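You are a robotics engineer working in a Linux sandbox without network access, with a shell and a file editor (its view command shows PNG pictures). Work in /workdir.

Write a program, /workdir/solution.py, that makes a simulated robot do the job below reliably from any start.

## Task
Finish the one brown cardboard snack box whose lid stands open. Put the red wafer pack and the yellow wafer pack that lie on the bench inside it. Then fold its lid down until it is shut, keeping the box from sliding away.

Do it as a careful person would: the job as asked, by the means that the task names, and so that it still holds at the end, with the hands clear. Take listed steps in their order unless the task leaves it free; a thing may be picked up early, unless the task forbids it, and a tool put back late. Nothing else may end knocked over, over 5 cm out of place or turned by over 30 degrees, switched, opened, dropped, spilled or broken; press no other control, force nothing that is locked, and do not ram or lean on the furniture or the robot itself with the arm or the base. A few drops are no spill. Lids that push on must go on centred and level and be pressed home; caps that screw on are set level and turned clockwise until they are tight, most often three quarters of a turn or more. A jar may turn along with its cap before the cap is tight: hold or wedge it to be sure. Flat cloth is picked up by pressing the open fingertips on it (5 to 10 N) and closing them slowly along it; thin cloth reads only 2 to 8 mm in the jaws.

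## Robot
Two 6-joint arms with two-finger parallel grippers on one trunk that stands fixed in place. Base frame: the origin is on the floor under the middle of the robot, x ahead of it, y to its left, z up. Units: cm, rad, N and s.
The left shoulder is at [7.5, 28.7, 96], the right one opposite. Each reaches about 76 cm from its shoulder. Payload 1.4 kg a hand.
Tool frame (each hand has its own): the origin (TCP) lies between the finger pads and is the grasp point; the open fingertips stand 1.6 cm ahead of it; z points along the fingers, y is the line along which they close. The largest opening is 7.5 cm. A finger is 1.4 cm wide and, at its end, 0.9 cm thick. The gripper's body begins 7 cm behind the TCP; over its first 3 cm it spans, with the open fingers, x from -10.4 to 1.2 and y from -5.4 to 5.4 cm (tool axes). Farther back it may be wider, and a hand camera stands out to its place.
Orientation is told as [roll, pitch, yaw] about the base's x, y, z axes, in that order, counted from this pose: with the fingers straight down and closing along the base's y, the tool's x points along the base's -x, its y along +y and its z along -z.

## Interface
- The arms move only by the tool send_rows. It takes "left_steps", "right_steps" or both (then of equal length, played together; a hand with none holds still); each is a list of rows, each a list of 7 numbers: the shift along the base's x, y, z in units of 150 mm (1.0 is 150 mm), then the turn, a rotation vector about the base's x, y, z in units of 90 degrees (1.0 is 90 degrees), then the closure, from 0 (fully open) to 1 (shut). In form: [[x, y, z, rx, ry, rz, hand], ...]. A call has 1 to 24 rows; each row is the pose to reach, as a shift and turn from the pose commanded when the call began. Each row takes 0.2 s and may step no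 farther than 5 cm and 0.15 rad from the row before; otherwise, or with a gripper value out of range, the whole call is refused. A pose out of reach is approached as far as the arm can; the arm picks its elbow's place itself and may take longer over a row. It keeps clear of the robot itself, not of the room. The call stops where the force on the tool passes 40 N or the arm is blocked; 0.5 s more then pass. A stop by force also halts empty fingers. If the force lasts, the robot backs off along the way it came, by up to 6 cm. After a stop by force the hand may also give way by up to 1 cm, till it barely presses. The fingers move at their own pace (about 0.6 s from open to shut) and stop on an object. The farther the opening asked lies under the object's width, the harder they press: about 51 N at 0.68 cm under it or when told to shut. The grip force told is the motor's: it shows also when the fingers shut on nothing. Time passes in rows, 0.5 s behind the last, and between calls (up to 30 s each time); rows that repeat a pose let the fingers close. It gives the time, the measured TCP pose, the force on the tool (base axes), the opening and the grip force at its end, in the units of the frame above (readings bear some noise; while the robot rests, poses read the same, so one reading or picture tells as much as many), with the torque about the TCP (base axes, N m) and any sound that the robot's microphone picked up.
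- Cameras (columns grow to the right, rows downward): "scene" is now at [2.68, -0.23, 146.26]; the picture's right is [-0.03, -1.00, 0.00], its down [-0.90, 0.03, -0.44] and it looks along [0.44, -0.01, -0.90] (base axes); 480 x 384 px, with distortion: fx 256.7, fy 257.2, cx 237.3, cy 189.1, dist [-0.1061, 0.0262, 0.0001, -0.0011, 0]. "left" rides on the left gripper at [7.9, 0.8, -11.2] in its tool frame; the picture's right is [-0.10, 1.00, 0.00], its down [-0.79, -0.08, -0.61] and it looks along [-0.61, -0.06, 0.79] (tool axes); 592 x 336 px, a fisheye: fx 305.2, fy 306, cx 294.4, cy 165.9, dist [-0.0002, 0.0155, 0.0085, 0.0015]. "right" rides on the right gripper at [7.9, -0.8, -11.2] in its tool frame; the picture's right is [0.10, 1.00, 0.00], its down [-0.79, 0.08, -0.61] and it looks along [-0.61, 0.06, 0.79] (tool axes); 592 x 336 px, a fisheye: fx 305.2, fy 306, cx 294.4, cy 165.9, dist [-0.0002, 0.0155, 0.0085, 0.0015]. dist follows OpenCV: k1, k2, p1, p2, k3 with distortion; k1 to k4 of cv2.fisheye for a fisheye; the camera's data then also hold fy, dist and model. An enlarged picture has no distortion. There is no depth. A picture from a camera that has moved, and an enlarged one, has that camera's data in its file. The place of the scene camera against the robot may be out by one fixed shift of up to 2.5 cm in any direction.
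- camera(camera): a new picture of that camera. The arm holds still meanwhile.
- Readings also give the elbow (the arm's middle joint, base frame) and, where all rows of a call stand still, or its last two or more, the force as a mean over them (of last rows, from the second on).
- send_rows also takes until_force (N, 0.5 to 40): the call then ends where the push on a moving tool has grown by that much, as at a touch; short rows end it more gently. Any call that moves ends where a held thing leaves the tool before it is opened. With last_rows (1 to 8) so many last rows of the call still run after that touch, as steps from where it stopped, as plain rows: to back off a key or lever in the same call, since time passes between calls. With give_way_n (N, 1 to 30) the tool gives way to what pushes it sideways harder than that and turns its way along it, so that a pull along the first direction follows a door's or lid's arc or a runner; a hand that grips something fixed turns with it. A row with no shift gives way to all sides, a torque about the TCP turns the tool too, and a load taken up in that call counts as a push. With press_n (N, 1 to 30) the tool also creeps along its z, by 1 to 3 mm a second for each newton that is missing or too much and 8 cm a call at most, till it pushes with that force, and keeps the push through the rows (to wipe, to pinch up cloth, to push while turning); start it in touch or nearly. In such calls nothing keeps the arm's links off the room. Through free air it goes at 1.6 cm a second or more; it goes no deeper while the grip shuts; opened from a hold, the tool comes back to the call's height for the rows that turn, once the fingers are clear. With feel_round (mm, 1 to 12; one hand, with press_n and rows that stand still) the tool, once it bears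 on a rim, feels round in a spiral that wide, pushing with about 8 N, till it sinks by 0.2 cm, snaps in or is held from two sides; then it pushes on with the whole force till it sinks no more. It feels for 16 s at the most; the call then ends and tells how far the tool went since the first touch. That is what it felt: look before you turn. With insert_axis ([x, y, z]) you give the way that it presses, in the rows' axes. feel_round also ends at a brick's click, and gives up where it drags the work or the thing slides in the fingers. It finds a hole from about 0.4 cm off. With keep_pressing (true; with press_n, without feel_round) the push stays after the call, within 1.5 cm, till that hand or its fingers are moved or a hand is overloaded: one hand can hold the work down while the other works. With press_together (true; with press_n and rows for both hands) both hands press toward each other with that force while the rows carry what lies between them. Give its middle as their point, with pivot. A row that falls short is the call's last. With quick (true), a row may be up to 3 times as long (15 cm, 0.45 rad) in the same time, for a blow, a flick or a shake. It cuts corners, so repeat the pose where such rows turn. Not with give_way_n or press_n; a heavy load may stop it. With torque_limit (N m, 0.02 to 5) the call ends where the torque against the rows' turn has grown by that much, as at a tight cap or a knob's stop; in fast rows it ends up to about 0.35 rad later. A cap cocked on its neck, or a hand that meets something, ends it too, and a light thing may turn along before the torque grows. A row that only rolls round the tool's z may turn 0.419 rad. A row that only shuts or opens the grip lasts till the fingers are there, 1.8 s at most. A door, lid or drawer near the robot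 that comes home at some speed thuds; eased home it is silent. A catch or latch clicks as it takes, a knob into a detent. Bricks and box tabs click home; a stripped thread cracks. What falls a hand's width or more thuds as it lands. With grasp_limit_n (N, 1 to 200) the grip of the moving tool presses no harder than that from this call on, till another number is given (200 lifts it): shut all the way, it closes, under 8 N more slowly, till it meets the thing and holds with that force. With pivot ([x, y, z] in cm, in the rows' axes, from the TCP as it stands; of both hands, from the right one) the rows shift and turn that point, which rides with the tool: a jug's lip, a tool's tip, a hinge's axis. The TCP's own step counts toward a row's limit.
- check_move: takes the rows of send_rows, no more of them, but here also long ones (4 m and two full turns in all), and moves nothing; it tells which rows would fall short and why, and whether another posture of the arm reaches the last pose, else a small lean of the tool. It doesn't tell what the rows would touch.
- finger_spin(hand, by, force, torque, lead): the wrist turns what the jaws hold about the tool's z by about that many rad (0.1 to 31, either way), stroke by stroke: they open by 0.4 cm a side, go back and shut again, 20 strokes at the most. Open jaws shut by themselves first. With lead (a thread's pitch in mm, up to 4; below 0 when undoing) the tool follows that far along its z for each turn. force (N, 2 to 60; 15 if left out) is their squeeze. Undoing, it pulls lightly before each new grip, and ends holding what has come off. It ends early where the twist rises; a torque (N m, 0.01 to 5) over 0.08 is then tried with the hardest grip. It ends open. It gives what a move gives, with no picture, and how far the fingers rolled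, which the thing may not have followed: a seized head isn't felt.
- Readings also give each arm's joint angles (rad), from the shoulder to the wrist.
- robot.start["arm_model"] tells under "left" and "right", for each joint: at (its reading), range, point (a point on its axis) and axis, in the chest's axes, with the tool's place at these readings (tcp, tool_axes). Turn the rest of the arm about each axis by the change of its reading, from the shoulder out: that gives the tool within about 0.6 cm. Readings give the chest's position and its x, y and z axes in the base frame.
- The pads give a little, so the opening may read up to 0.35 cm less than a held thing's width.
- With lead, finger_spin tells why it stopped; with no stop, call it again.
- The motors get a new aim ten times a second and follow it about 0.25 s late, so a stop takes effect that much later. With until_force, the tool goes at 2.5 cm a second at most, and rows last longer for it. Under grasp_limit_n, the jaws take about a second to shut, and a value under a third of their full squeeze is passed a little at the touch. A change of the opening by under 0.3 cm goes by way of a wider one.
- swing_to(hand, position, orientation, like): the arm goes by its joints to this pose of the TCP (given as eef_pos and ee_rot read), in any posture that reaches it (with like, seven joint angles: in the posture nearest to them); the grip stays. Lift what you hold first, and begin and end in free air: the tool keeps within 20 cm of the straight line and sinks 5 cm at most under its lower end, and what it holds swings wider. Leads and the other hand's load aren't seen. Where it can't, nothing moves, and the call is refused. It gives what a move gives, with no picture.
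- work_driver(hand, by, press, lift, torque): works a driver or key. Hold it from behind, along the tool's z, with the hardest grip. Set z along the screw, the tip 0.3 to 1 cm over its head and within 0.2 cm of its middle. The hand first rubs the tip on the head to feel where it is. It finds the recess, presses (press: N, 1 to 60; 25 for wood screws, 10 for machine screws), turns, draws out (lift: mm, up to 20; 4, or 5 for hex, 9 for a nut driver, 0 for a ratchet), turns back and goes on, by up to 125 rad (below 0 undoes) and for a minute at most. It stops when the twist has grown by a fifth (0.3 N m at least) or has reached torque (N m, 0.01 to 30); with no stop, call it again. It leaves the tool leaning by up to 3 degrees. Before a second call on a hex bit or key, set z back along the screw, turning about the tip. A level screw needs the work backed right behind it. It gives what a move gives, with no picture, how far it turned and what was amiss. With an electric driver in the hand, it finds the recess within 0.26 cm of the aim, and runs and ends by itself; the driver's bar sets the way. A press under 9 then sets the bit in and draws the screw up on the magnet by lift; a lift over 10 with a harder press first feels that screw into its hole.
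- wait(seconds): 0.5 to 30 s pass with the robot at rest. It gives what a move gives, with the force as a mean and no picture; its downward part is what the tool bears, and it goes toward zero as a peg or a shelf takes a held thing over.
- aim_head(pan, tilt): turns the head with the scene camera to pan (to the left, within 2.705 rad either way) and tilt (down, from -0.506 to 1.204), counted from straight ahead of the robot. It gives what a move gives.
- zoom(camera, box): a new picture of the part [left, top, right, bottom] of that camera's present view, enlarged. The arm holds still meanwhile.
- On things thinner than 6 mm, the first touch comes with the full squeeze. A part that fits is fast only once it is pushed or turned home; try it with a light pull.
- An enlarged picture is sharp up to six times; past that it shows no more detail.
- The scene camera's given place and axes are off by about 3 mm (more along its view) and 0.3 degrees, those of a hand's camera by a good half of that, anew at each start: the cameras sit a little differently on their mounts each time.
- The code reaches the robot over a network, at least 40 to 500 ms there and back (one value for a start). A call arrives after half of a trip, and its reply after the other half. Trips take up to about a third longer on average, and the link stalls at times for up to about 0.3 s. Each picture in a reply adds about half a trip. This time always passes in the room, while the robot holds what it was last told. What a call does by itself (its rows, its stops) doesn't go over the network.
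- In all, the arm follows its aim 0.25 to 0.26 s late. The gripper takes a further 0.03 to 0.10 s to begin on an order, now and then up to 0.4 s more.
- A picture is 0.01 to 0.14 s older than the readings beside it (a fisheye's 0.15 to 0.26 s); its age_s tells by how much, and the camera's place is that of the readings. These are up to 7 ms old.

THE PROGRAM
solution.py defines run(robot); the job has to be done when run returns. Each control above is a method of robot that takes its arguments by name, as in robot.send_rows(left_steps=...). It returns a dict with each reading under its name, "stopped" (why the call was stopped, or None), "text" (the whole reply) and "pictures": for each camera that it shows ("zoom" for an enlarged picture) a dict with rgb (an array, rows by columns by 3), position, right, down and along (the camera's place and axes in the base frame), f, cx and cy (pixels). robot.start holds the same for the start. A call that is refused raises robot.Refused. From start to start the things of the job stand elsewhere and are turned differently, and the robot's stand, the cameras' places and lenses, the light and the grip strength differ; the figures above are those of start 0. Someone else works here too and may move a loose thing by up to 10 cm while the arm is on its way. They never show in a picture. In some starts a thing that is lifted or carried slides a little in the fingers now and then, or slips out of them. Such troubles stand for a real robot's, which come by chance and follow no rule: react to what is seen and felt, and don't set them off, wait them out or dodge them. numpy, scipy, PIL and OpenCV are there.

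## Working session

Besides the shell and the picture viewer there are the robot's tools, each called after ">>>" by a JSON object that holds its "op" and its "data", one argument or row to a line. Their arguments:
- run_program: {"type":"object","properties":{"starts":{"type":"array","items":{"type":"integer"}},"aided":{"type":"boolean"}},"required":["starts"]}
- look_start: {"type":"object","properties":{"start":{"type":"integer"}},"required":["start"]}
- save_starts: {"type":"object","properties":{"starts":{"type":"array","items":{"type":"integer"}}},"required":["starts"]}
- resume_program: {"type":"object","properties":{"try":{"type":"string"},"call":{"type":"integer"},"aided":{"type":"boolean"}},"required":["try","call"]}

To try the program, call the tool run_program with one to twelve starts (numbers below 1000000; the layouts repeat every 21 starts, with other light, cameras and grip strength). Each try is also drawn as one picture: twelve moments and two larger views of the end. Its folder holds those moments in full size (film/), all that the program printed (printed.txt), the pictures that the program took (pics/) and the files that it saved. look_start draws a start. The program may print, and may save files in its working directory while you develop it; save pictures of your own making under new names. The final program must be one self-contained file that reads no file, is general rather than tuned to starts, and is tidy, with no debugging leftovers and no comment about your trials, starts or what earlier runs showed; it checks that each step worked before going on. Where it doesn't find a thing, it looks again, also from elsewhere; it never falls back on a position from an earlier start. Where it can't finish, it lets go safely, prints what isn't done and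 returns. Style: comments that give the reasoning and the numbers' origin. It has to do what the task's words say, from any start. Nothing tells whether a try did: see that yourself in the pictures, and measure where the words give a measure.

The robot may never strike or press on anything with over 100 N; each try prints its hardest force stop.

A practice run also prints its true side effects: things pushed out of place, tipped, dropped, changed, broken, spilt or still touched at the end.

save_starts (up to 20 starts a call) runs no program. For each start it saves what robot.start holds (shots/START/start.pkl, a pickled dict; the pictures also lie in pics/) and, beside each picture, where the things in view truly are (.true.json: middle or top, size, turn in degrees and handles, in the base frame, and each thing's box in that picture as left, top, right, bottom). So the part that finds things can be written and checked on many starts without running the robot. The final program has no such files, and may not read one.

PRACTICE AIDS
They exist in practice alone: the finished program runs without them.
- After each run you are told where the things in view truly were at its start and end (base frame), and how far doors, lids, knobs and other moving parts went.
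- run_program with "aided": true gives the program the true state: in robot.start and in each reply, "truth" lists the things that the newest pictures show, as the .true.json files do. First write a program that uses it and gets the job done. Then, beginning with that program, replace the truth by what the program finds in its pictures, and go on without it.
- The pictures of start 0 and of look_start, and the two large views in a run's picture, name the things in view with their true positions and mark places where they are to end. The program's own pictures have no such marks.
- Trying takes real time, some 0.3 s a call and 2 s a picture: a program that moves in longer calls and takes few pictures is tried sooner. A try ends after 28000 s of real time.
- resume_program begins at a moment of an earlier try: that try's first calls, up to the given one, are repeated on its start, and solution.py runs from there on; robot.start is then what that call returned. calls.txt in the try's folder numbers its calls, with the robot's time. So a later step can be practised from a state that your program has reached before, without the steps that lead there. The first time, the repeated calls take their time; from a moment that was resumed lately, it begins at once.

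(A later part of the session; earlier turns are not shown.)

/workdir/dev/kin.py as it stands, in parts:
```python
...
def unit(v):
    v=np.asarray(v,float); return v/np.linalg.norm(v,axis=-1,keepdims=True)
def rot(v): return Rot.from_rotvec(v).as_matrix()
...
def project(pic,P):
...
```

>>> {"op": "run_program", "data": {
  "starts": [1,2,3,5,6,9,12,14,16,17,18,19],
  "aided": true
}}

```text
start 1: the program ran to its end; ended at 42 s after 24 calls; force stops 0; side effects: none; picture: runs/007_start1/film.png
truly, at the start (base frame, cm): wafer pack middle [48.3, -8.0, 72.0], turned 55.0 degrees; snack box top [56.4, 6.5, 71.1], turned -168.0 degrees; wafer pack middle [57.7, 20.9, 72.0], turned -57.0 degrees; lid middle [58.1, -1.7, 83.8], turned to 117.4 degrees (shut 0.0, open 115.0); snack box middle [56.4, 6.5, 74.2], turned -168.0 degrees
truly, at the end (base frame, cm): wafer pack middle [48.3, -8.0, 72.0], turned 55.0 degrees; snack box top [56.4, 6.5, 71.1], turned -168.0 degrees; wafer pack middle [57.7, 20.9, 72.0], turned -57.0 degrees; lid middle [58.1, -1.7, 83.8], turned to 117.4 degrees (shut 0.0, open 115.0)
truly, parts that move: lid turns from 0 (shut) to 115 (open) degrees: 117.4 at the start, 117.4 to 117.4 on the way, 117.4 at the end; left side wall front tab turns from 0 (shut) to 60 (open) degrees: -0 at the start, -0 to -0 on the way, -0 at the end; left front corner flap tab turns from 0 (shut) to 60 (open) degrees: -0 at the start, -0 to -0 on the way, -0 at the end; left front corner flap turns from 0 (shut) to 90 (open) degrees: 3.6 at the start, 3.6 to 3.6 on the way, 3.6 at the end; left front corner flap turns from 0 (shut) to 90 (open) degrees: 1.1 at the start, 1.1 to 1.1 on the way, 1.1 at the end; left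 side wall front tab turns from 0 (shut) to 60 (open) degrees: -0 at the start, -0 to -0 on the way, -0 at the end; left side wall turns from 0 (shut) to 90 (open) degrees: 2.2 at the start, 2.2 to 2.2 on the way, 2.2 at the end; left side wall rear tab turns from 0 (shut) to 60 (open) degrees: -0 at the start, -0 to -0 on the way, -0 at the end
left t 2.9 to [ 22  45 100] err [-0.29 -0.04  0.05] [ 0.5  0.5 -0. ] F [-2.3, -2.2, -1.8] w 7.52 None
right t 4.5 to [ 22 -47 100] err [ 0.19 -0.16  0.02] [-0.3  0.3  0.1] F [3.1, -2.2, 1.3] w 7.51 None
left t 12.3 to [49.15  9.88 97.1 ] err [0.27 0.18 0.1 ] [-1.1 -0.9 -0.1] F [-6.7, 4.1, -2.1] w 7.52 None
left t 15.5 to [54.59  7.35 94.1 ] err [-0.1  -0.18  0.35] [-0.   0.4 -0.6] F [1.7, -1.2, 1.8] w 7.52 None
left t 19.4 to [54.59  7.35 94.1 ] err [ 0.05  0.18 -1.31] [0.5 1.2 0.9] F [0.5, -0.5, -0.8] w 7.52 None
left t 24.3 to [ 25  45 100] err [-0.15 -0.05  0.85] [ 1.  -0.9 -0.2] F [-3.7, -3.0, -2.7] w 7.52 None
right t 29.2 to [49.92  1.81 97.1 ] err [-0.31 -0.11  0.26] [ 0.8 -0.1 -0.1] F [-5.5, -4.9, -2.3] w 7.51 None
right t 32.3 to [54.78  5.33 94.1 ] err [0.04 0.29 0.45] [-0.3 -0.2  0.5] F [-3.4, -1.3, -1.0] w 7.51 None
right t 36.2 to [54.78  5.33 94.1 ] err [ 0.17 -0.13 -1.61] [-0.2  1.1 -0.7] F [4.9, 4.5, 1.2] w 7.51 None
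right t 41.9 to [ 25 -45 100] err [-0.1   0.19  0.74] [-0.6 -0.8  0.7] F [-5.0, 3.0, -3.4] w 7.51 None

start 2: the program ran to its end; ended at 37 s after 24 calls; force stops 0; side effects: none; picture: runs/007_start2/film.png
truly, at the start (base frame, cm): wafer pack middle [43.5, -27.8, 72.0], turned -46.0 degrees; snack box top [43.9, -7.9, 71.1], turned -118.0 degrees; wafer pack middle [56.1, 13.7, 72.0], turned 107.0 degrees; lid middle [51.3, -11.8, 83.8], turned to 117.3 degrees (shut 0.0, open 115.0); snack box middle [43.9, -7.9, 74.2], turned -118.0 degrees
truly, at the end (base frame, cm): wafer pack middle [43.5, -27.8, 72.0], turned -46.0 degrees; snack box top [43.9, -7.9, 71.1], turned -118.0 degrees; wafer pack middle [56.1, 13.7, 72.0], turned 107.0 degrees; lid middle [51.3, -11.8, 83.8], turned to 117.3 degrees (shut 0.0, open 115.0)
truly, parts that move: lid turns from 0 (shut) to 115 (open) degrees: 117.3 at the start, 117.3 to 117.3 on the way, 117.3 at the end; left front corner flap turns from 0 (shut) to 90 (open) degrees: 3.6 at the start, 3.6 to 3.6 on the way, 3.6 at the end; front wall turns from 0 (shut) to 90 (open) degrees: 0 at the start, 0 to 0 on the way, 0 at the end; front wall turns from 0 (shut) to 90 (open) degrees: 0 at the start, 0 to 0 on the way, 0 at the end; left front corner flap turns from 0 (shut) to 90 (open) degrees: 3.6 at the start, 3.6 to 3.6 on the way, 3.6 at the end; left front corner flap turns from 0 (shut) to 90 (open) degrees: 1.1 at the start, 1.1 to 1.1 on the way, 1.1 at the end; left front corner flap tab turns from 0 (shut) to 60 (open) degrees: -0 at the start, -0 to -0 on the way, -0 at the end
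left t 3.5 to [ 22  45 100] err [-0.21 -0.06  0.07] [ 0.2  0.2 -0.2] F [0.5, -2.3, -0.7] w 7.51 None
right t 6.3 to [ 22 -47 100] err [-0.36  0.23 -0.22] [ 0.1  0.5 -0.3] F [-1.8, 2.6, -1.6] w 7.51 None
left t 12.9 to [38.24 -2.24 97.1 ] err [ 0.02  0.13 -0.2 ] [-0.5  0.3  0.5] F [-6.2, 7.3, -4.6] w 7.51 None
left t 15.4 to [42.49 -6.49 94.1 ] err [-0.06 -0.17 -0.56] [ 1.   0.6 -0.8] F [5.1, -5.5, 2.2] w 7.51 None
left t 18.8 to [42.49 -6.49 94.1 ] err [ 0.28  0.27 -0.05] [-0.4  1.3  0.4] F [5.2, -4.6, 0.8] w 7.51 None
left t 23.7 to [ 25  45 100] err [-0.07 -0.35  0.81] [ 0.7 -1.  -0.3] F [-1.0, -1.0, -3.0] w 7.51 None
right t 27.1 to [ 36.99 -11.93  97.1 ] err [ 0.19 -0.23  0.51] [ 0.4 -0.7  0.5] F [-4.4, -2.8, -1.7] w 7.51 None
right t 29.6 to [42.17 -8.91 94.1 ] err [-0.16  0.06 -0.17] [0.  0.1 0.2] F [-6.0, -3.4, -1.2] w 7.51 None
right t 33.1 to [42.17 -8.91 94.1 ] err [ 0.31 -0.1  -0.69] [-0.9  0.8 -1. ] F [6.1, 3.6, 0.3] w 7.51 None
right t 37.0 to [ 25 -45 100] err [-0.05  0.26  0.3 ] [-1.  -0.8  0.7] F [-1.7, 1.8, -2.1] w 7.51 None

start 3: the program ran to its end; ended at 36 s after 24 calls; force stops 0; side effects: none; picture: runs/007_start3/film.png
truly, at the start (base frame, cm): wafer pack middle [62.7, -29.8, 72.0], turned 32.0 degrees; snack box top [58.1, -3.6, 71.1], turned -1.0 degrees; wafer pack middle [49.5, 17.0, 72.0], turned -93.0 degrees; lid middle [58.3, 4.8, 83.8], turned to 117.4 degrees (shut 0.0, open 115.0); snack box middle [58.1, -3.6, 74.2], turned -1.0 degrees
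truly, at the end (base frame, cm): wafer pack middle [62.7, -29.8, 72.0], turned 32.0 degrees; snack box top [58.1, -3.6, 71.1], turned -1.0 degrees; wafer pack middle [49.5, 17.0, 72.0], turned -93.0 degrees; lid middle [58.3, 4.8, 83.8], turned to 117.4 degrees (shut 0.0, open 115.0)
truly, parts that move: lid turns from 0 (shut) to 115 (open) degrees: 117.4 at the start, 117.4 to 117.4 on the way, 117.4 at the end; left front corner flap tab turns from 0 (shut) to 60 (open) degrees: -0 at the start, -0 to -0 on the way, -0 at the end; left front corner flap turns from 0 (shut) to 90 (open) degrees: 3.6 at the start, 3.6 to 3.6 on the way, 3.6 at the end; left front corner flap turns from 0 (shut) to 90 (open) degrees: 1.1 at the start, 1.1 to 1.1 on the way, 1.1 at the end; left side wall front tab turns from 0 (shut) to 60 (open) degrees: -0 at the start, -0 to -0 on the way, -0 at the end; left side wall rear tab turns from 0 (shut) to 60 (open) degrees: -0 at the start, -0 to -0 on the way, -0 at the end; left side wall turns from 0 (shut) to 90 (open) degrees: 2.2 at the start, 2.2 to 2.2 on the way, 2.2 at the end; left side wall front tab turns from 0 (shut) to 60 (open) degrees: -0 at the start, -0 to -0 on the way, -0 at the end
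left t 3.4 to [ 22  45 100] err [-0.09 -0.14 -0.13] [ 0.1  0.2 -0.1] F [-2.3, -2.0, -1.4] w 7.48 None
right t 4.6 to [ 22 -47 100] err [ 0.11 -0.02 -0.09] [-0.3  0.3  0. ] F [2.7, -1.8, 1.9] w 7.53 None
left t 10.9 to [51.38  0.74 97.1 ] err [0.01 0.24 0.58] [-0.9 -0.4  0.3] F [-1.3, 2.7, 0.4] w 7.48 None
left t 13.2 to [56.42 -2.52 94.1 ] err [-0.05 -0.25  0.06] [ 0.4 -0.2 -1. ] F [-2.2, 2.1, 1.1] w 7.48 None
left t 16.7 to [56.42 -2.52 94.1 ] err [ 0.15  0.34 -1.36] [0.2 0.9 0.9] F [10.1, -7.0, 1.0] w 7.48 None
left t 21.7 to [ 25  45 100] err [-0.05 -0.34  0.77] [ 0.6 -0.8 -0.4] F [-2.0, -2.7, -1.7] w 7.48 None
right t 25.9 to [50.96 -7.22 97.1 ] err [ 0.04 -0.12  0.34] [ 0.7 -0.1  0.2] F [1.7, -0.8, 1.4] w 7.53 None
right t 28.2 to [56.32 -4.5  94.1 ] err [-0.19  0.4  -0.17] [-0.2  0.5  0.6] F [3.3, 2.4, 1.6] w 7.53 None
right t 31.6 to [56.32 -4.5  94.1 ] err [ 0.06 -0.44 -0.77] [ 0.4  0.6 -0.6] F [7.8, 3.8, 1.3] w 7.53 None
right t 36.1 to [ 25 -45 100] err [-0.04  0.39  0.71] [-0.3 -0.8  0.4] F [-4.0, 2.5, -3.3] w 7.53 None

start 5: the program ran to its end; ended at 35 s after 24 calls; force stops 0; side effects: none; picture: runs/007_start5/film.png
truly, at the start (base frame, cm): wafer pack middle [64.3, -27.4, 72.0], turned 76.0 degrees; snack box top [50.0, 3.8, 71.1], turned -156.0 degrees; wafer pack middle [65.4, 20.1, 72.0], turned 165.0 degrees; lid middle [53.4, -3.9, 83.8], turned to 117.3 degrees (shut 0.0, open 115.0); snack box middle [50.0, 3.8, 74.2], turned -156.0 degrees
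truly, at the end (base frame, cm): wafer pack middle [64.3, -27.4, 72.0], turned 76.0 degrees; snack box top [50.0, 3.8, 71.1], turned -156.0 degrees; wafer pack middle [65.4, 20.1, 72.0], turned 165.0 degrees; lid middle [53.4, -3.9, 83.8], turned to 117.3 degrees (shut 0.0, open 115.0)
truly, parts that move: lid turns from 0 (shut) to 115 (open) degrees: 117.3 at the start, 117.3 to 117.3 on the way, 117.3 at the end; left front corner flap tab turns from 0 (shut) to 60 (open) degrees: -0 at the start, -0 to -0 on the way, -0 at the end; left side wall front tab turns from 0 (shut) to 60 (open) degrees: -0 at the start, -0 to -0 on the way, -0 at the end; left front corner flap turns from 0 (shut) to 90 (open) degrees: 3.6 at the start, 3.6 to 3.6 on the way, 3.6 at the end; left front corner flap turns from 0 (shut) to 90 (open) degrees: 1.1 at the start, 1.1 to 1.1 on the way, 1.1 at the end
left t 3.4 to [ 22  45 100] err [-0.23 -0.02 -0.17] [0.3 0.6 0.2] F [-1.9, -2.4, -2.2] w 7.51 None
right t 4.7 to [ 22 -47 100] err [ 0.17  0.1  -0.1 ] [-0.1  0.2  0. ] F [1.2, -0.7, 1.3] w 7.52 None
left t 10.6 to [43.13  7.89 97.1 ] err [0.23 0.29 0.4 ] [-1.  -0.7 -0.3] F [-4.4, 2.9, -2.8] w 7.51 None
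left t 13.0 to [48.28  4.82 94.1 ] err [-0.19 -0.23  0.48] [-0.2 -0.1 -0.8] F [-1.6, -0.3, 1.1] w 7.51 None
left t 16.5 to [48.28  4.82 94.1 ] err [ 0.11  0.15 -1.32] [0.7 0.6 1.5] F [-0.1, 0.1, -1.1] w 7.51 None
left t 20.7 to [ 25  45 100] err [ 0.07 -0.13  0.62] [ 0.9 -0.8 -0.4] F [-2.0, -2.8, -1.3] w 7.51 None
right t 25.0 to [43.66 -1.07 97.1 ] err [-0.2  -0.16  0.44] [ 0.8 -0.7 -0. ] F [0.0, -0.3, 0.9] w 7.52 None
right t 27.3 to [48.41  2.58 94.1 ] err [-0.07  0.21  0.21] [-0.2  0.3  0.8] F [2.2, 2.4, 1.7] w 7.52 None
right t 30.7 to [48.41  2.58 94.1 ] err [ 0.07 -0.35 -1.3 ] [-0.6  1.1 -0.9] F [5.2, 4.1, 1.6] w 7.52 None
right t 35.3 to [ 25 -45 100] err [0.18 0.38 0.61] [-0.9 -0.9  0.5] F [-2.4, 2.0, -1.6] w 7.52 None

start 6: the program ran to its end; ended at 35 s after 24 calls; force stops 0; side effects: none; picture: runs/007_start6/film.png
truly, at the start (base frame, cm): wafer pack middle [57.5, -30.7, 72.0], turned -26.0 degrees; snack box top [53.1, -7.1, 71.1], turned 27.0 degrees; wafer pack middle [59.5, 21.7, 72.0], turned -66.0 degrees; lid middle [49.3, 0.4, 83.8], turned to 117.4 degrees (shut 0.0, open 115.0); snack box middle [53.1, -7.1, 74.2], turned 27.0 degrees
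truly, at the end (base frame, cm): wafer pack middle [57.5, -30.7, 72.0], turned -26.0 degrees; snack box top [53.1, -7.1, 71.1], turned 27.0 degrees; wafer pack middle [59.5, 21.7, 72.0], turned -66.0 degrees; lid middle [49.3, 0.4, 83.8], turned to 117.4 degrees (shut 0.0, open 115.0)
truly, parts that move: lid turns from 0 (shut) to 115 (open) degrees: 117.4 at the start, 117.4 to 117.4 on the way, 117.4 at the end; left front corner flap tab turns from 0 (shut) to 60 (open) degrees: -0 at the start, -0 to -0 on the way, -0 at the end; left front corner flap turns from 0 (shut) to 90 (open) degrees: 3.6 at the start, 3.6 to 3.6 on the way, 3.6 at the end; left front corner flap turns from 0 (shut) to 90 (open) degrees: 1.1 at the start, 1.1 to 1.1 on the way, 1.1 at the end; front wall turns from 0 (shut) to 90 (open) degrees: 0 at the start, 0 to 0 on the way, 0 at the end; front wall turns from 0 (shut) to 90 (open) degrees: 0 at the start, 0 to 0 on the way, 0 at the end; left side wall front tab turns from 0 (shut) to 60 (open) degrees: -0 at the start, -0 to -0 on the way, -0 at the end; right front corner flap tab turns from 0 (shut) to 60 (open) degrees: 0.1 at the start, 0.1 to 0.1 on the way, 0.1 at the end
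left t 3.4 to [ 22  45 100] err [-0.34 -0.22 -0.05] [0.1 0.5 0.2] F [-1.8, -3.8, -1.6] w 7.5 None
right t 4.4 to [ 22 -47 100] err [ 0.17 -0.1   0.01] [ 0.1  0.2 -0.1] F [2.9, -2.0, 2.8] w 7.49 None
left t 10.8 to [46.82 -2.15 97.1 ] err [0.26 0.3  0.57] [-0.9 -0.6  0.4] F [-5.7, 5.2, -2.8] w 7.5 None
left t 13.1 to [51.53 -5.86 94.1 ] err [-0.04 -0.06 -0.1 ] [ 0.2 -0.4 -1.3] F [-3.8, 1.8, -0.4] w 7.5 None
left t 16.5 to [51.53 -5.86 94.1 ] err [ 0.1   0.14 -1.23] [0.3 0.9 1.1] F [-1.2, 1.9, -1.8] w 7.5 None
left t 21.5 to [ 25  45 100] err [-0.1  -0.31  0.52] [ 0.5 -0.8 -0.2] F [-1.7, -2.6, -3.3] w 7.5 None
right t 25.3 to [ 45.91 -10.6   97.1 ] err [-0.17 -0.09  0.3 ] [ 0.4 -0.6  0.2] F [-7.7, -4.3, -4.5] w 7.49 None
right t 27.6 to [51.3  -7.97 94.1 ] err [0.07 0.25 0.44] [ 0.1 -0.4  0.6] F [0.1, -0.3, 2.1] w 7.49 None
right t 30.9 to [51.3  -7.97 94.1 ] err [-0.06 -0.26 -1.42] [-0.8  0.9 -1.3] F [7.0, 4.3, 2.0] w 7.49 None
right t 35.1 to [ 25 -45 100] err [0.02 0.15 0.63] [-0.8 -0.5  0.5] F [1.8, 0.6, 0.4] w 7.49 None

start 9: the program ran to its end; ended at 38 s after 24 calls; force stops 0; side effects: none; picture: runs/007_start9/film.png
truly, at the start (base frame, cm): wafer pack middle [67.2, -39.1, 72.0], turned -50.0 degrees; snack box top [61.3, 7.6, 71.1], turned -143.0 degrees; wafer pack middle [63.9, 25.6, 72.0], turned 61.0 degrees; lid middle [66.4, 0.9, 83.8], turned to 117.4 degrees (shut 0.0, open 115.0); snack box middle [61.3, 7.6, 74.2], turned -143.0 degrees
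truly, at the end (base frame, cm): wafer pack middle [67.2, -39.1, 72.0], turned -50.0 degrees; snack box top [61.3, 7.6, 71.1], turned -143.0 degrees; wafer pack middle [63.9, 25.6, 72.0], turned 61.0 degrees; lid middle [66.4, 0.9, 83.8], turned to 117.4 degrees (shut 0.0, open 115.0)
truly, parts that move: lid turns from 0 (shut) to 115 (open) degrees: 117.4 at the start, 117.4 to 117.4 on the way, 117.4 at the end; left side wall front tab turns from 0 (shut) to 60 (open) degrees: -0 at the start, -0 to -0 on the way, -0 at the end; left side wall rear tab turns from 0 (shut) to 60 (open) degrees: -0 at the start, -0 to -0 on the way, -0 at the end; left side wall turns from 0 (shut) to 90 (open) degrees: 2.2 at the start, 2.2 to 2.2 on the way, 2.2 at the end; left back corner flap turns from 0 (shut) to 90 (open) degrees: 0.1 at the start, 0.1 to 0.1 on the way, 0.1 at the end; left back corner flap tab turns from 0 (shut) to 60 (open) degrees: -0 at the start, -0 to -0 on the way, -0 at the end; left front corner flap turns from 0 (shut) to 90 (open) degrees: 3.6 at the start, 1.1 to 3.6 on the way, 3.6 at the end; left lid side flap turns from 0 (shut) to 90 (open) degrees: -0 at the start, -0 to -0 on the way, -0 at the end
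left t 3.2 to [ 22  45 100] err [-0.32 -0.11 -0.12] [ 0.3  0.4 -0.2] F [-1.5, -1.7, -0.3] w 7.52 None
right t 4.5 to [ 22 -47 100] err [0.02 0.01 0.06] [-0.1  0.2 -0.2] F [3.4, -1.1, 2.2] w 7.52 None
left t 11.0 to [53.89 10.6  97.1 ] err [0.18 0.12 0.5 ] [-0.8 -0.8 -0.1] F [-5.7, 2.9, -3.1] w 7.52 None
left t 13.5 to [59.45  8.35 94.1 ] err [-0.06 -0.14  0.22] [ 0.   0.2 -0.6] F [-6.0, 2.4, -0.8] w 7.52 None
left t 17.0 to [59.45  8.35 94.1 ] err [ 0.11  0.29 -1.42] [0.  1.2 1.1] F [7.5, -3.1, 0.8] w 7.52 None
left t 21.5 to [ 25  45 100] err [ 0.19 -0.21  0.72] [ 0.9 -1.  -0.8] F [-1.6, -1.9, -3.4] w 7.52 None
right t 26.4 to [54.68  3.1  97.1 ] err [ 0.26 -0.12  0.57] [ 0.9 -0.7 -0. ] F [-6.9, -4.9, -1.9] w 7.52 None
right t 28.9 to [59.65  6.48 94.1 ] err [-0.47  0.3   0.44] [-0.2 -0.3  1.2] F [-0.5, -1.6, 0.6] w 7.52 None
right t 32.4 to [59.65  6.48 94.1 ] err [ 0.17 -0.3  -2.1 ] [-0.3  1.1 -1.1] F [7.5, 5.1, 0.5] w 7.52 None
right t 37.7 to [ 25 -45 100] err [0.11 0.28 0.96] [-0.8 -1.4  0.4] F [-2.2, 2.0, -2.9] w 7.52 None

start 12: the program ran to its end; ended at 46 s after 24 calls; force stops 0; side effects: none; picture: runs/007_start12/film.png
truly, at the start (base frame, cm): wafer pack middle [54.8, -40.3, 72.0], turned 143.0 degrees; snack box top [64.0, -1.4, 71.1], turned -175.0 degrees; wafer pack middle [48.1, 22.9, 72.0], turned -126.0 degrees; lid middle [64.8, -9.8, 83.8], turned to 117.4 degrees (shut 0.0, open 115.0)
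truly, at the end (base frame, cm): wafer pack middle [54.8, -40.3, 72.0], turned 143.0 degrees; snack box top [64.0, -1.4, 71.1], turned -175.0 degrees; wafer pack middle [48.1, 22.9, 72.0], turned -126.0 degrees; lid middle [64.8, -9.8, 83.8], turned to 117.4 degrees (shut 0.0, open 115.0)
truly, parts that move: lid turns from 0 (shut) to 115 (open) degrees: 117.4 at the start, 117.4 to 117.4 on the way, 117.4 at the end; left side wall turns from 0 (shut) to 90 (open) degrees: 2.2 at the start, 2.2 to 2.2 on the way, 2.2 at the end; left front corner flap turns from 0 (shut) to 90 (open) degrees: 3.6 at the start, 3.6 to 3.6 on the way, 3.6 at the end; left back corner flap turns from 0 (shut) to 90 (open) degrees: 0.1 at the start, 0.1 to 0.1 on the way, 0.1 at the end; left front corner flap turns from 0 (shut) to 90 (open) degrees: 178.2 at the start, 178.2 to 178.2 on the way, 178.2 at the end; left side wall front tab turns from 0 (shut) to 60 (open) degrees: -0 at the start, -0 to -0 on the way, -0 at the end; left side wall rear tab turns from 0 (shut) to 60 (open) degrees: -0 at the start, -0 to -0 on the way, -0 at the end; left front corner flap turns from 0 (shut) to 90 (open) degrees: 1.1 at the start, 1.1 to 1.1 on the way, 1.1 at the end
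left t 3.3 to [ 22  45 100] err [-0.2  -0.23  0.08] [ 0.4  0.4 -0. ] F [-1.9, -2.4, -2.8] w 7.5 None
right t 6.7 to [ 22 -47 100] err [-0.26  0.05 -0.15] [-0.2  0.7 -0.1] F [-1.9, 1.8, -1.0] w 7.49 None
left t 15.3 to [56.96  2.41 97.1 ] err [0.08 0.36 0.2 ] [-1.1 -0.5  0.2] F [-7.9, 4.9, -2.7] w 7.5 None
left t 18.5 to [62.24 -0.45 94.1 ] err [ 0.07 -0.45  0.2 ] [ 0.3 -0.2 -1.2] F [-15.1, 6.2, -4.3] w 7.5 None
left t 22.3 to [62.24 -0.45 94.1 ] err [ 0.03  0.51 -1.58] [0.3 1.2 1.1] F [6.5, -4.2, 0.6] w 7.5 None
left t 27.8 to [ 25  45 100] err [-0.25 -0.48  0.96] [ 0.8 -1.2 -0.3] F [-2.4, -1.8, -2.7] w 7.5 None
right t 32.6 to [56.82 -4.94 97.1 ] err [ 0.11 -0.22  0.22] [ 0.5 -0.5  0. ] F [-6.3, -3.2, -2.3] w 7.49 None
right t 35.8 to [62.21 -2.28 94.1 ] err [-0.13  0.09  0.38] [-0.2 -0.3  0.5] F [-11.3, -4.7, -2.3] w 7.49 None
right t 39.9 to [62.21 -2.28 94.1 ] err [ 0.16  0.04 -1.65] [-0.3  1.3 -0.5] F [11.5, 6.7, 0.7] w 7.49 None
right t 45.5 to [ 25 -45 100] err [0.   0.29 0.93] [-0.7 -1.   0.3] F [0.7, 0.5, -0.7] w 7.49 None

start 14: the program ran to its end; ended at 36 s after 24 calls; force stops 0; side effects: none; picture: runs/007_start14/film.png
truly, at the start (base frame, cm): wafer pack middle [45.8, -20.4, 72.0], turned 129.0 degrees; snack box top [52.6, -0.6, 71.1], turned -64.0 degrees; wafer pack middle [62.4, 16.0, 72.0], turned 84.0 degrees; lid middle [60.1, 3.1, 83.8], turned to 117.4 degrees (shut 0.0, open 115.0); snack box middle [52.6, -0.6, 74.2], turned -64.0 degrees
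truly, at the end (base frame, cm): wafer pack middle [45.8, -20.4, 72.0], turned 129.0 degrees; snack box top [52.6, -0.6, 71.1], turned -64.0 degrees; wafer pack middle [62.4, 16.0, 72.0], turned 84.0 degrees; lid middle [60.1, 3.1, 83.8], turned to 117.4 degrees (shut 0.0, open 115.0)
truly, parts that move: lid turns from 0 (shut) to 115 (open) degrees: 117.4 at the start, 117.4 to 117.4 on the way, 117.4 at the end; left side wall front tab turns from 0 (shut) to 60 (open) degrees: -0 at the start, -0 to -0 on the way, -0 at the end; left front corner flap tab turns from 0 (shut) to 60 (open) degrees: -0 at the start, -0 to -0 on the way, -0 at the end; left front corner flap turns from 0 (shut) to 90 (open) degrees: 3.6 at the start, 3.6 to 3.6 on the way, 3.6 at the end; left front corner flap turns from 0 (shut) to 90 (open) degrees: 1.1 at the start, 1.1 to 1.1 on the way, 1.1 at the end; left side wall rear tab turns from 0 (shut) to 60 (open) degrees: -0 at the start, -0 to -0 on the way, -0 at the end; left side wall turns from 0 (shut) to 90 (open) degrees: 2.2 at the start, 2.2 to 2.2 on the way, 2.2 at the end; left side wall front tab turns from 0 (shut) to 60 (open) degrees: -0 at the start, -0 to -0 on the way, -0 at the end
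left t 3.3 to [ 22  45 100] err [-0.25 -0.06 -0.02] [0.1 0.7 0.2] F [-2.9, -3.1, -2.0] w 7.47 None
right t 6.5 to [ 22 -47 100] err [-0.22  0.1  -0.02] [-0.2  0.2  0. ] F [-1.2, 2.4, -1.2] w 7.49 None
left t 12.1 to [45.91  3.79 97.1 ] err [0.23 0.12 0.44] [-0.9 -1.   0.1] F [4.0, -3.5, 3.0] w 7.47 None
left t 14.3 to [50.93  0.5  94.1 ] err [-0.25 -0.08 -1.25] [ 0.7  1.7 -0.9] F [3.1, -2.7, 0.1] w 7.47 None
left t 17.5 to [50.93  0.5  94.1 ] err [0.26 0.17 0.16] [-0.9  1.3  0.1] F [5.3, -4.2, 1.2] w 7.47 None
left t 22.0 to [ 25  45 100] err [-0.05 -0.31  0.52] [ 0.5 -0.9 -0.3] F [-2.1, -1.9, -0.7] w 7.47 None
right t 26.2 to [45.83 -4.87 97.1 ] err [ 0.16 -0.08  0.29] [ 0.8 -0.2  0.1] F [-3.5, -2.5, -2.3] w 7.49 None
right t 28.4 to [50.91 -1.67 94.1 ] err [-0.14  0.23  0.52] [ 0.  -0.4  0.5] F [-1.2, -0.6, 0.4] w 7.49 None
right t 31.6 to [50.91 -1.67 94.1 ] err [ 0.12 -0.3  -1.67] [-0.8  1.  -1.2] F [8.7, 5.7, 1.8] w 7.49 None
right t 35.9 to [ 25 -45 100] err [0.   0.19 0.96] [-1.1 -0.9  0.7] F [-1.8, 1.2, -1.8] w 7.49 None

start 16: the program ran to its end; ended at 40 s after 24 calls; force stops 0; side effects: none; picture: runs/007_start16/film.png
truly, at the start (base frame, cm): wafer pack middle [52.2, -27.9, 72.0], turned -56.0 degrees; snack box top [50.8, 3.8, 71.1], turned 8.0 degrees; wafer pack middle [66.0, 11.7, 72.0], turned 141.0 degrees; lid middle [49.6, 12.1, 83.8], turned to 117.4 degrees (shut 0.0, open 115.0); snack box middle [50.8, 3.8, 74.2], turned 8.0 degrees
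truly, at the end (base frame, cm): wafer pack middle [52.2, -27.9, 72.0], turned -56.0 degrees; snack box top [50.8, 3.8, 71.1], turned 8.0 degrees; wafer pack middle [66.0, 11.7, 72.0], turned 141.0 degrees; lid middle [49.6, 12.1, 83.8], turned to 117.4 degrees (shut 0.0, open 115.0)
truly, parts that move: lid turns from 0 (shut) to 115 (open) degrees: 117.4 at the start, 117.4 to 117.4 on the way, 117.4 at the end; left side wall rear tab turns from 0 (shut) to 60 (open) degrees: -0 at the start, -0 to -0 on the way, -0 at the end; left side wall turns from 0 (shut) to 90 (open) degrees: 2.2 at the start, 2.2 to 2.2 on the way, 2.2 at the end; left side wall front tab turns from 0 (shut) to 60 (open) degrees: -0 at the start, -0 to -0 on the way, -0 at the end; left front corner flap turns from 0 (shut) to 90 (open) degrees: 1.1 at the start, 1.1 to 1.1 on the way, 1.1 at the end; left front corner flap turns from 0 (shut) to 90 (open) degrees: 3.6 at the start, 3.6 to 3.6 on the way, 3.6 at the end
left t 3.1 to [ 22  45 100] err [-0.28 -0.07 -0.09] [0.1 0.4 0.1] F [-1.8, -2.6, -1.0] w 7.51 None
right t 4.5 to [ 22 -47 100] err [ 0.15 -0.01 -0.04] [-0.1  0.2 -0.3] F [2.1, -1.1, 1.1] w 7.49 None
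left t 11.9 to [43.89  7.84 97.1 ] err [0.12 0.02 0.38] [-0.8 -0.6  0. ] F [-5.7, 3.1, -2.6] w 7.51 None
left t 14.9 to [49.07  4.81 94.1 ] err [-0.02  0.14  0.09] [ 0.3  0.4 -0.8] F [-4.3, 1.2, -0.6] w 7.51 None
left t 18.6 to [49.07  4.81 94.1 ] err [ 0.15 -0.02 -1.09] [0.2 0.8 0.8] F [1.7, -1.2, 0.4] w 7.51 None
left t 23.3 to [ 25  45 100] err [-0.08 -0.07  0.73] [ 0.8 -0.8 -0.1] F [-2.7, -1.5, -2.2] w 7.51 None
right t 27.9 to [44.41 -1.02 97.1 ] err [-0.19 -0.11  0.42] [ 0.5 -0.2  0.1] F [-0.7, -1.0, 0.9] w 7.49 None
right t 30.9 to [49.2  2.6 94.1] err [-0.07  0.23 -0.43] [-0.5  0.4  0.8] F [1.6, 1.7, 0.7] w 7.49 None
right t 34.7 to [49.2  2.6 94.1] err [ 0.28 -0.16 -0.67] [ 0.2  1.1 -0.7] F [5.2, 4.7, 0.5] w 7.49 None
right t 39.7 to [ 25 -45 100] err [-0.06  0.12  0.57] [-0.6 -0.8  0.4] F [-0.9, 0.5, -1.1] w 7.49 None

start 17: the program ran to its end; ended at 39 s after 24 calls; force stops 0; side effects: none; picture: runs/007_start17/film.png
truly, at the start (base frame, cm): wafer pack middle [56.9, -3.1, 72.0], turned -5.0 degrees; snack box top [61.3, 9.7, 71.1], turned -180.0 degrees; wafer pack middle [60.4, 24.4, 72.0], turned 109.0 degrees; lid middle [61.3, 1.3, 83.8], turned to 117.4 degrees (shut 0.0, open 115.0); snack box middle [61.3, 9.7, 74.2], turned -180.0 degrees
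truly, at the end (base frame, cm): wafer pack middle [56.9, -3.1, 72.0], turned -5.0 degrees; snack box top [61.3, 9.7, 71.1], turned -180.0 degrees; wafer pack middle [60.4, 24.4, 72.0], turned 109.0 degrees; lid middle [61.3, 1.3, 83.8], turned to 117.4 degrees (shut 0.0, open 115.0)
truly, parts that move: lid turns from 0 (shut) to 115 (open) degrees: 117.4 at the start, 117.4 to 117.4 on the way, 117.4 at the end; left side wall turns from 0 (shut) to 90 (open) degrees: 2.2 at the start, 2.2 to 2.2 on the way, 2.2 at the end; left front corner flap turns from 0 (shut) to 90 (open) degrees: 3.6 at the start, 3.6 to 3.6 on the way, 3.6 at the end; left front corner flap turns from 0 (shut) to 90 (open) degrees: 1.1 at the start, 1.1 to 1.1 on the way, 1.1 at the end; left front corner flap turns from 0 (shut) to 90 (open) degrees: 3.6 at the start, 3.6 to 3.6 on the way, 3.6 at the end; left side wall front tab turns from 0 (shut) to 60 (open) degrees: -0 at the start, -0 to -0 on the way, -0 at the end; left side wall rear tab turns from 0 (shut) to 60 (open) degrees: -0 at the start, -0 to -0 on the way, -0 at the end; left side wall front tab turns from 0 (shut) to 60 (open) degrees: -0 at the start, -0 to -0 on the way, -0 at the end
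left t 2.9 to [ 22  45 100] err [-0.58 -0.11 -0.18] [0.2 0.6 0.2] F [-2.4, -1.8, -2.0] w 7.52 None
right t 4.5 to [ 22 -47 100] err [ 0.16  0.06 -0.07] [ 0.1  0.4 -0. ] F [-1.3, 0.7, -1.3] w 7.5 None
left t 11.4 to [53.79 12.46 97.1 ] err [0.51 0.22 0.57] [-0.3 -0.7 -0.5] F [-1.0, 1.0, 0.2] w 7.52 None
left t 14.0 to [59.42 10.39 94.1 ] err [-0.17 -0.17  0.31] [-0.  -0.1 -0.3] F [-2.6, 0.2, 0.4] w 7.52 None
left t 17.5 to [59.42 10.39 94.1 ] err [ 0.14  0.13 -1.62] [0.1 0.9 1. ] F [-1.3, 0.0, -1.2] w 7.52 None
left t 22.1 to [ 25  45 100] err [-0.02 -0.15  0.88] [ 0.5 -0.9 -0.3] F [0.3, 0.0, -0.4] w 7.52 None
right t 27.2 to [54.8   5.03 97.1 ] err [-0.14 -0.38  0.46] [ 0.7 -0.4 -0.2] F [-12.6, -8.2, -3.1] w 7.5 None
right t 29.8 to [59.68  8.53 94.1 ] err [-0.37  0.37 -0.11] [-0.9  0.1  0.8] F [-8.1, -4.5, -1.4] w 7.5 None
right t 33.3 to [59.68  8.53 94.1 ] err [ 0.45 -0.3  -1.26] [ 0.1  1.5 -0.1] F [8.2, 5.3, 0.8] w 7.5 None
right t 38.9 to [ 25 -45 100] err [-0.13  0.56  0.93] [-0.8 -1.   0.3] F [-4.7, 2.8, -4.5] w 7.5 None

start 18: the program ran to its end; ended at 36 s after 24 calls; force stops 0; side effects: none; picture: runs/007_start18/film.png
truly, at the start (base frame, cm): wafer pack middle [56.1, -26.9, 72.0], turned 86.0 degrees; snack box top [58.6, 9.3, 71.1], turned -90.0 degrees; wafer pack middle [51.8, 26.1, 72.0], turned 91.0 degrees; lid middle [67.0, 9.3, 83.8], turned to 117.4 degrees (shut 0.0, open 115.0); snack box middle [58.6, 9.3, 74.2], turned -90.0 degrees
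truly, at the end (base frame, cm): wafer pack middle [56.1, -26.9, 72.0], turned 86.0 degrees; snack box top [58.6, 9.3, 71.1], turned -90.0 degrees; wafer pack middle [51.8, 26.1, 72.0], turned 91.0 degrees; lid middle [67.0, 9.3, 83.8], turned to 117.4 degrees (shut 0.0, open 115.0)
truly, parts that move: lid turns from 0 (shut) to 115 (open) degrees: 117.4 at the start, 117.4 to 117.4 on the way, 117.4 at the end; left side wall turns from 0 (shut) to 90 (open) degrees: 2.2 at the start, 2.2 to 2.2 on the way, 2.2 at the end; left back corner flap turns from 0 (shut) to 90 (open) degrees: 0.1 at the start, 0.1 to 0.1 on the way, 0.1 at the end; left front corner flap turns from 0 (shut) to 90 (open) degrees: 3.6 at the start, 3.6 to 3.6 on the way, 3.6 at the end; left lid side flap turns from 0 (shut) to 90 (open) degrees: -0 at the start, -0 to -0 on the way, -0 at the end; left back corner flap tab turns from 0 (shut) to 60 (open) degrees: -0 at the start, -0 to -0 on the way, -0 at the end; left front corner flap turns from 0 (shut) to 90 (open) degrees: 1.1 at the start, 1.1 to 1.1 on the way, 1.1 at the end; left front corner flap turns from 0 (shut) to 90 (open) degrees: 3.6 at the start, 3.6 to 3.6 on the way, 3.6 at the end
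left t 3.0 to [ 22  45 100] err [-0.49 -0.27  0.07] [0.4 0.5 0.1] F [-2.6, -1.7, -1.1] w 7.51 None
right t 4.4 to [ 22 -47 100] err [ 0.18 -0.2   0.07] [-0.4  0.1 -0.2] F [2.9, -0.4, 1.1] w 7.5 None
left t 10.2 to [51.16 12.23 97.1 ] err [0.4  0.32 0.34] [-0.8 -0.8 -0.3] F [-3.4, 1.7, -1.2] w 7.51 None
left t 12.5 to [56.74 10.03 94.1 ] err [-0.07 -0.21  0.61] [ 0.1 -0.3 -0.8] F [-0.1, 0.2, 1.7] w 7.51 None
left t 15.9 to [56.74 10.03 94.1 ] err [ 0.22  0.33 -1.78] [0.4 0.9 1.4] F [4.5, -1.0, -0.2] w 7.51 None
left t 20.0 to [ 25  45 100] err [-0.13 -0.41  0.49] [ 0.5 -0.1 -0.2] F [0.6, -1.2, -2.0] w 7.51 None
right t 24.8 to [52.19  4.51 97.1 ] err [-0.37 -0.13  0.34] [0.4 0.6 0.1] F [-5.0, -3.7, -0.7] w 7.5 None
right t 27.1 to [57.   8.1 94.1] err [-0.05  0.41 -0.02] [-0.6 -0.8  0.5] F [-2.1, -1.2, 0.1] w 7.5 None
right t 30.4 to [57.   8.1 94.1] err [ 0.22 -0.29 -1.51] [-0.1  1.2 -0.6] F [1.8, 1.8, -1.8] w 7.5 None
right t 35.6 to [ 25 -45 100] err [0.14 0.54 1.34] [-0.9 -1.   0.4] F [-0.1, 1.4, -0.3] w 7.5 None

start 19: the program ran to its end; ended at 34 s after 24 calls; force stops 0; side effects: none; picture: runs/007_start19/film.png
truly, at the start (base frame, cm): wafer pack middle [66.8, -23.6, 72.0], turned 170.0 degrees; snack box top [52.2, -6.6, 71.1], turned -118.0 degrees; wafer pack middle [62.4, 22.6, 72.0], turned 157.0 degrees; lid middle [59.6, -10.6, 83.8], turned to 117.4 degrees (shut 0.0, open 115.0); snack box middle [52.2, -6.6, 74.2], turned -118.0 degrees
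truly, at the end (base frame, cm): wafer pack middle [66.8, -23.6, 72.0], turned 170.0 degrees; snack box top [52.2, -6.6, 71.1], turned -118.0 degrees; wafer pack middle [62.4, 22.6, 72.0], turned 157.0 degrees; lid middle [59.6, -10.6, 83.8], turned to 117.4 degrees (shut 0.0, open 115.0)
truly, parts that move: lid turns from 0 (shut) to 115 (open) degrees: 117.4 at the start, 117.4 to 117.4 on the way, 117.4 at the end; left front corner flap turns from 0 (shut) to 90 (open) degrees: 3.6 at the start, 3.6 to 3.6 on the way, 3.6 at the end; left front corner flap turns from 0 (shut) to 90 (open) degrees: 1.1 at the start, 1.1 to 1.1 on the way, 1.1 at the end; front wall turns from 0 (shut) to 90 (open) degrees: 0 at the start, 0 to 0 on the way, 0 at the end; left side wall front tab turns from 0 (shut) to 60 (open) degrees: -0 at the start, -0 to -0 on the way, -0 at the end; left side wall front tab turns from 0 (shut) to 60 (open) degrees: -0 at the start, -0 to -0 on the way, -0 at the end; left front corner flap tab turns from 0 (shut) to 60 (open) degrees: -0 at the start, -0 to -0 on the way, -0 at the end; front wall turns from 0 (shut) to 90 (open) degrees: 0 at the start, 0 to 0 on the way, 0 at the end
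left t 3.4 to [ 22  45 100] err [-0.44 -0.23 -0.03] [-0.   0.4  0.1] F [-2.4, -2.2, -1.4] w 7.5 None
right t 4.6 to [ 22 -47 100] err [ 0.05 -0.07  0.11] [-0.3  0.5 -0.2] F [2.7, -0.9, 1.8] w 7.51 None
left t 10.6 to [45.93 -1.63 97.1 ] err [0.29 0.2  0.33] [-0.6 -0.5  0.3] F [-6.4, 4.1, -2.3] w 7.5 None
left t 12.8 to [50.63 -5.36 94.1 ] err [-0.04  0.03  0.3 ] [ 0.1 -0.2 -0.8] F [-5.8, 4.1, -1.9] w 7.5 None
left t 16.1 to [50.63 -5.36 94.1 ] err [ 0.1   0.15 -1.44] [0.5 1.  0.7] F [3.2, -2.9, -0.2] w 7.5 None
left t 20.8 to [ 25  45 100] err [-0.02 -0.26  0.51] [ 0.9 -1.  -0.5] F [-1.9, -2.5, -2.2] w 7.5 None
right t 24.7 to [ 45.06 -10.21  97.1 ] err [0.01 0.03 0.16] [ 0.8 -0.8  0.1] F [-10.3, -5.3, -3.1] w 7.51 None
right t 26.9 to [50.42 -7.5  94.1 ] err [-0.1   0.16  0.22] [0.  0.2 0.5] F [-6.0, -2.1, -0.7] w 7.51 None
right t 30.2 to [50.42 -7.5  94.1 ] err [ 0.13 -0.06 -1.2 ] [-0.5  0.8 -0.8] F [5.6, 2.6, 1.0] w 7.51 None
right t 34.3 to [ 25 -45 100] err [0.06 0.06 0.8 ] [-0.8 -0.8  0.4] F [-1.5, 2.7, -1.1] w 7.51 None
```

```bash
cd /workdir/dev; python3 - <<'E'
import pickle,numpy as np,cv2
rows=[]
for s in (1,9,14):
    T,out=pickle.load(open(f'../runs/007_start{s}/data.pkl','rb'))
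    ims=[o[1]['rgb'] for o in out if o[0] in('hbox','hboxz')]
    print([i.shape for i in ims],[ (o[1]['f'],o[1]['cx'],o[1]['cy']) for o in out if o[0]=='hboxz'])
    ims=[cv2.resize(i,(592,336)) for i in ims]
    rows.append(np.hstack([ims[0],ims[1],ims[6]]))
cv2.imwrite('../pics/a.png',np.vstack(rows)[...,::-1])
E
```

```text
[(336, 592, 3), (592, 592, 3), (336, 592, 3), (336, 592, 3), (336, 592, 3), (592, 592, 3), (336, 592, 3), (336, 592, 3)] [(353.0, 292.6, 383.1), (353.0, 292.6, 383.1)]
[(336, 592, 3), (592, 592, 3), (336, 592, 3), (336, 592, 3), (336, 592, 3), (592, 592, 3), (336, 592, 3), (336, 592, 3)] [(353.0, 292.6, 383.1), (353.0, 292.6, 383.1)]
[(336, 592, 3), (592, 592, 3), (336, 592, 3), (336, 592, 3), (336, 592, 3), (592, 592, 3), (336, 592, 3), (336, 592, 3)] [(353.0, 292.6, 383.1), (353.0, 292.6, 383.1)]
```

View /workdir/pics/a.png

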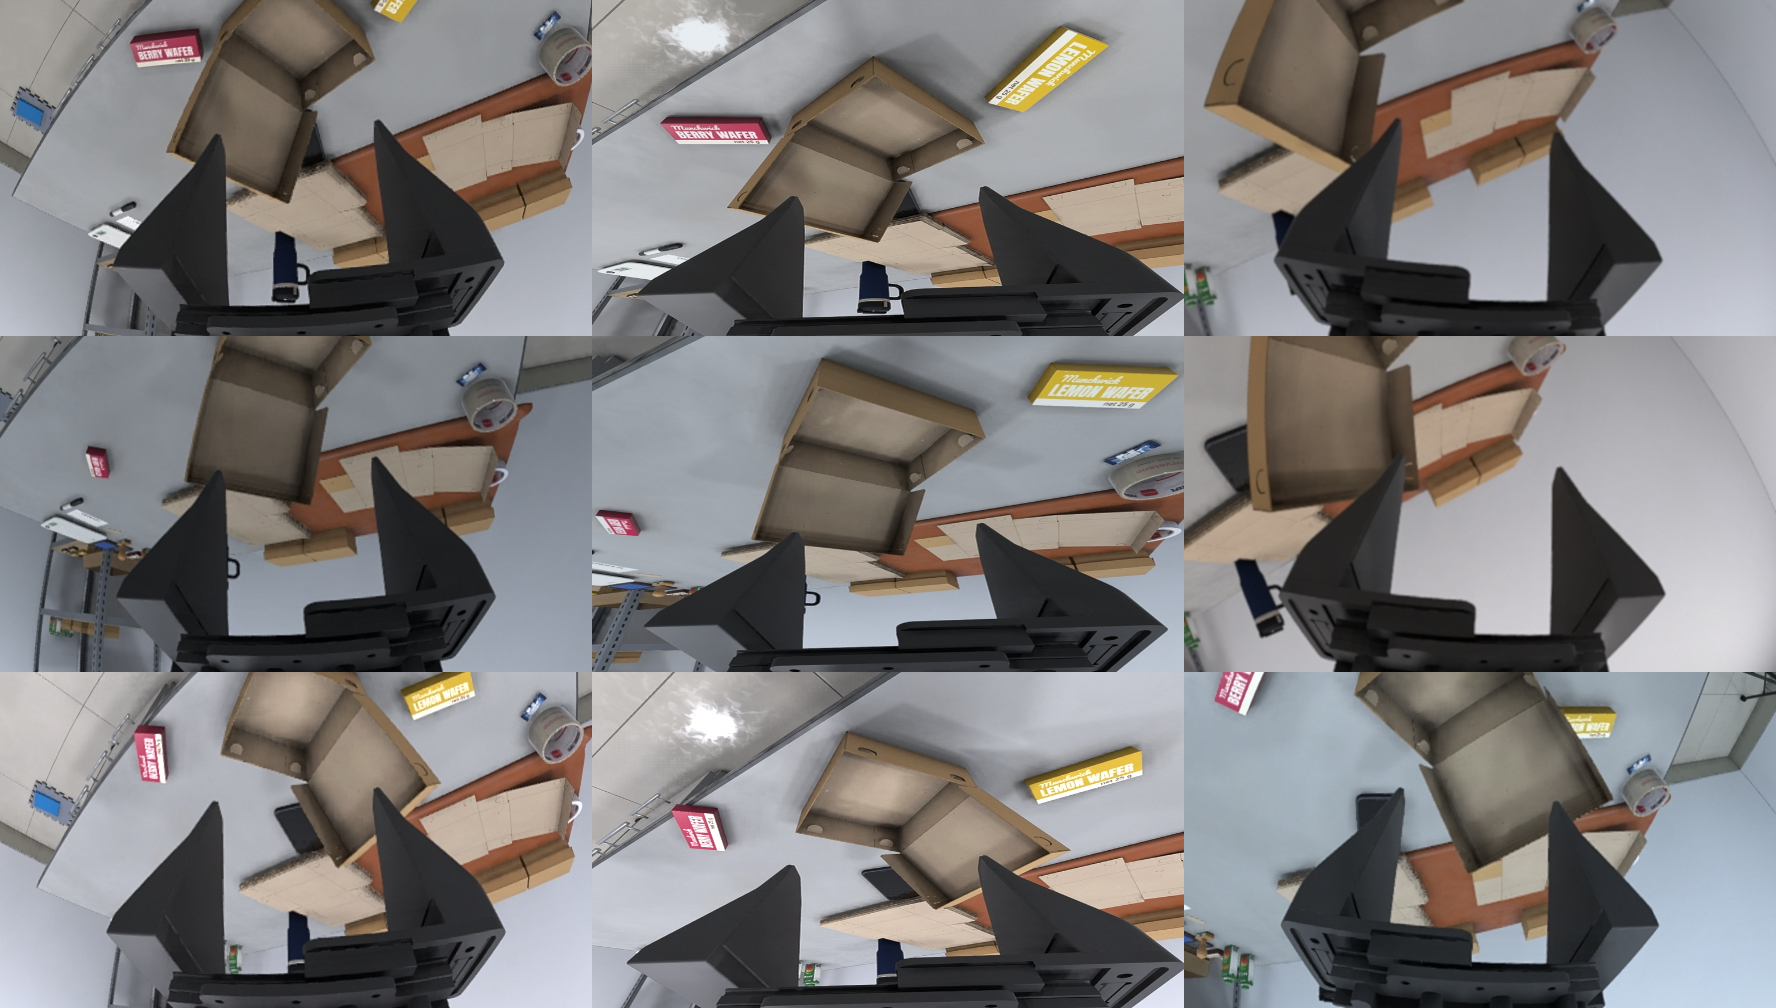

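```bash
cd /workdir/dev; cat > vis.py <<'E'
from kin import *
from scipy.ndimage import map_coordinates
DIM=dict(a=6.8,b=5.8,h=6.5,al=6.9,ll=11.8,fs=3.0,ff=3.0,hy=0.,hz=0.)
def box_shape(angle,D=DIM):
    a,b,h=D['a'],D['b'],D['h']
    c=np.array([[-a,-b],[a,-b],[a,b],[-a,b]])
    lo=np.c_[c,np.zeros(4)]; hi=np.c_[c,np.full(4,h)]
    faces=[lo]+[np.array([lo[i],lo[(i+1)%4],hi[(i+1)%4],hi[i]]) for i in range(4)]
    edges=[(lo[i],lo[(i+1)%4]) for i in range(4)]+[(hi[i],hi[(i+1)%4]) for i in range(4)]+[(lo[i],hi[i]) for i in range(4)]
    u=np.array([0,-np.cos(angle),np.sin(angle)]); w=np.array([0,-np.sin(angle),-np.cos(angle)])
    L=lambda x,s,d: np.array([x*D['al'],b+D['hy'],h+D['hz']])+s*D['ll']*u+d*w
    fs,ff=D['fs'],D['ff']
    faces.append(np.array([L(-1,0,0),L(1,0,0),L(1,1,0),L(-1,1,0)]))
    faces.append(np.array([L(-1,1,0),L(1,1,0),L(1,1,ff),L(-1,1,ff)]))
    edges+=[(L(-1,1,0),L(1,1,0)),(L(-1,1,ff),L(1,1,ff))]
    for x in(-1,1):
        faces.append(np.array([L(x,0,0),L(x,1,0),L(x,1,fs),L(x,0,fs)]))
        edges+=[(L(x,0,0),L(x,1,0)),(L(x,0,fs),L(x,1,fs)),(L(x,1,0),L(x,1,fs)),(L(x,0,0),L(x,0,fs))]
    return np.array(faces),np.array(edges)
def hidden(eye,X,faces,eps=0.15):
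    o=faces[:,0]; e1=faces[:,1]-o; e2=faces[:,3]-o; n=unit(np.cross(e1,e2))
    d=X-eye
    den=d@n.T; t=((o-eye)*n).sum(1)/np.where(np.abs(den)<1e-9,1e-9,den)
    H=eye+t[...,None]*d[:,None]-o
    s1=(H*e1).sum(-1)/(e1*e1).sum(-1); s2=(H*e2).sum(-1)/(e2*e2).sum(-1)
    front=(t>0)&((1-t)*np.linalg.norm(d,axis=1)[:,None]>eps)
    return (front&(s1>0)&(s1<1)&(s2>0)&(s2<1)).any(1)
def draw(pic,faces,edges,p,R,im=None,k=2,col=(0,255,0)):
    if im is None: im=cv2.resize(pic['rgb'],None,fx=k,fy=k,interpolation=cv2.INTER_CUBIC)
    t=np.linspace(0,1,25)[:,None,None]
    X=(edges[:,0]*(1-t)+edges[:,1]*t).reshape(-1,3)
    X=X[~hidden(R.T@(pic['position']-p),X,faces)]
    for u in project(pic,X@R.T+p):
        if np.abs(u).max()<5000: cv2.circle(im,tuple(((u+0.5)*k-0.5).round().astype(int)),1,col,-1)
    return im
E
cat > t1.py <<'E'
from vis import *
import pickle
ims=[]
for s in (1,2,3,6,14,18):
    T,out=pickle.load(open(f'../runs/007_start{s}/data.pkl','rb'))
    box=[t for t in T if t['name']=='snack box' and 'top' in t][0]
    pic=out[2][1]; f,e=box_shape(np.radians(117.4))
    ims.append(cv2.resize(draw(pic,f,e,np.array(box['top'])-[0,0,.1],rot(Z*np.radians(box['yaw']))),(640,512),interpolation=cv2.INTER_AREA))
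cv2.imwrite('../pics/a.png',np.vstack([np.hstack(ims[:3]),np.hstack(ims[3:])])[...,::-1])
E
python3 t1.py
```

```text
(no output)
```

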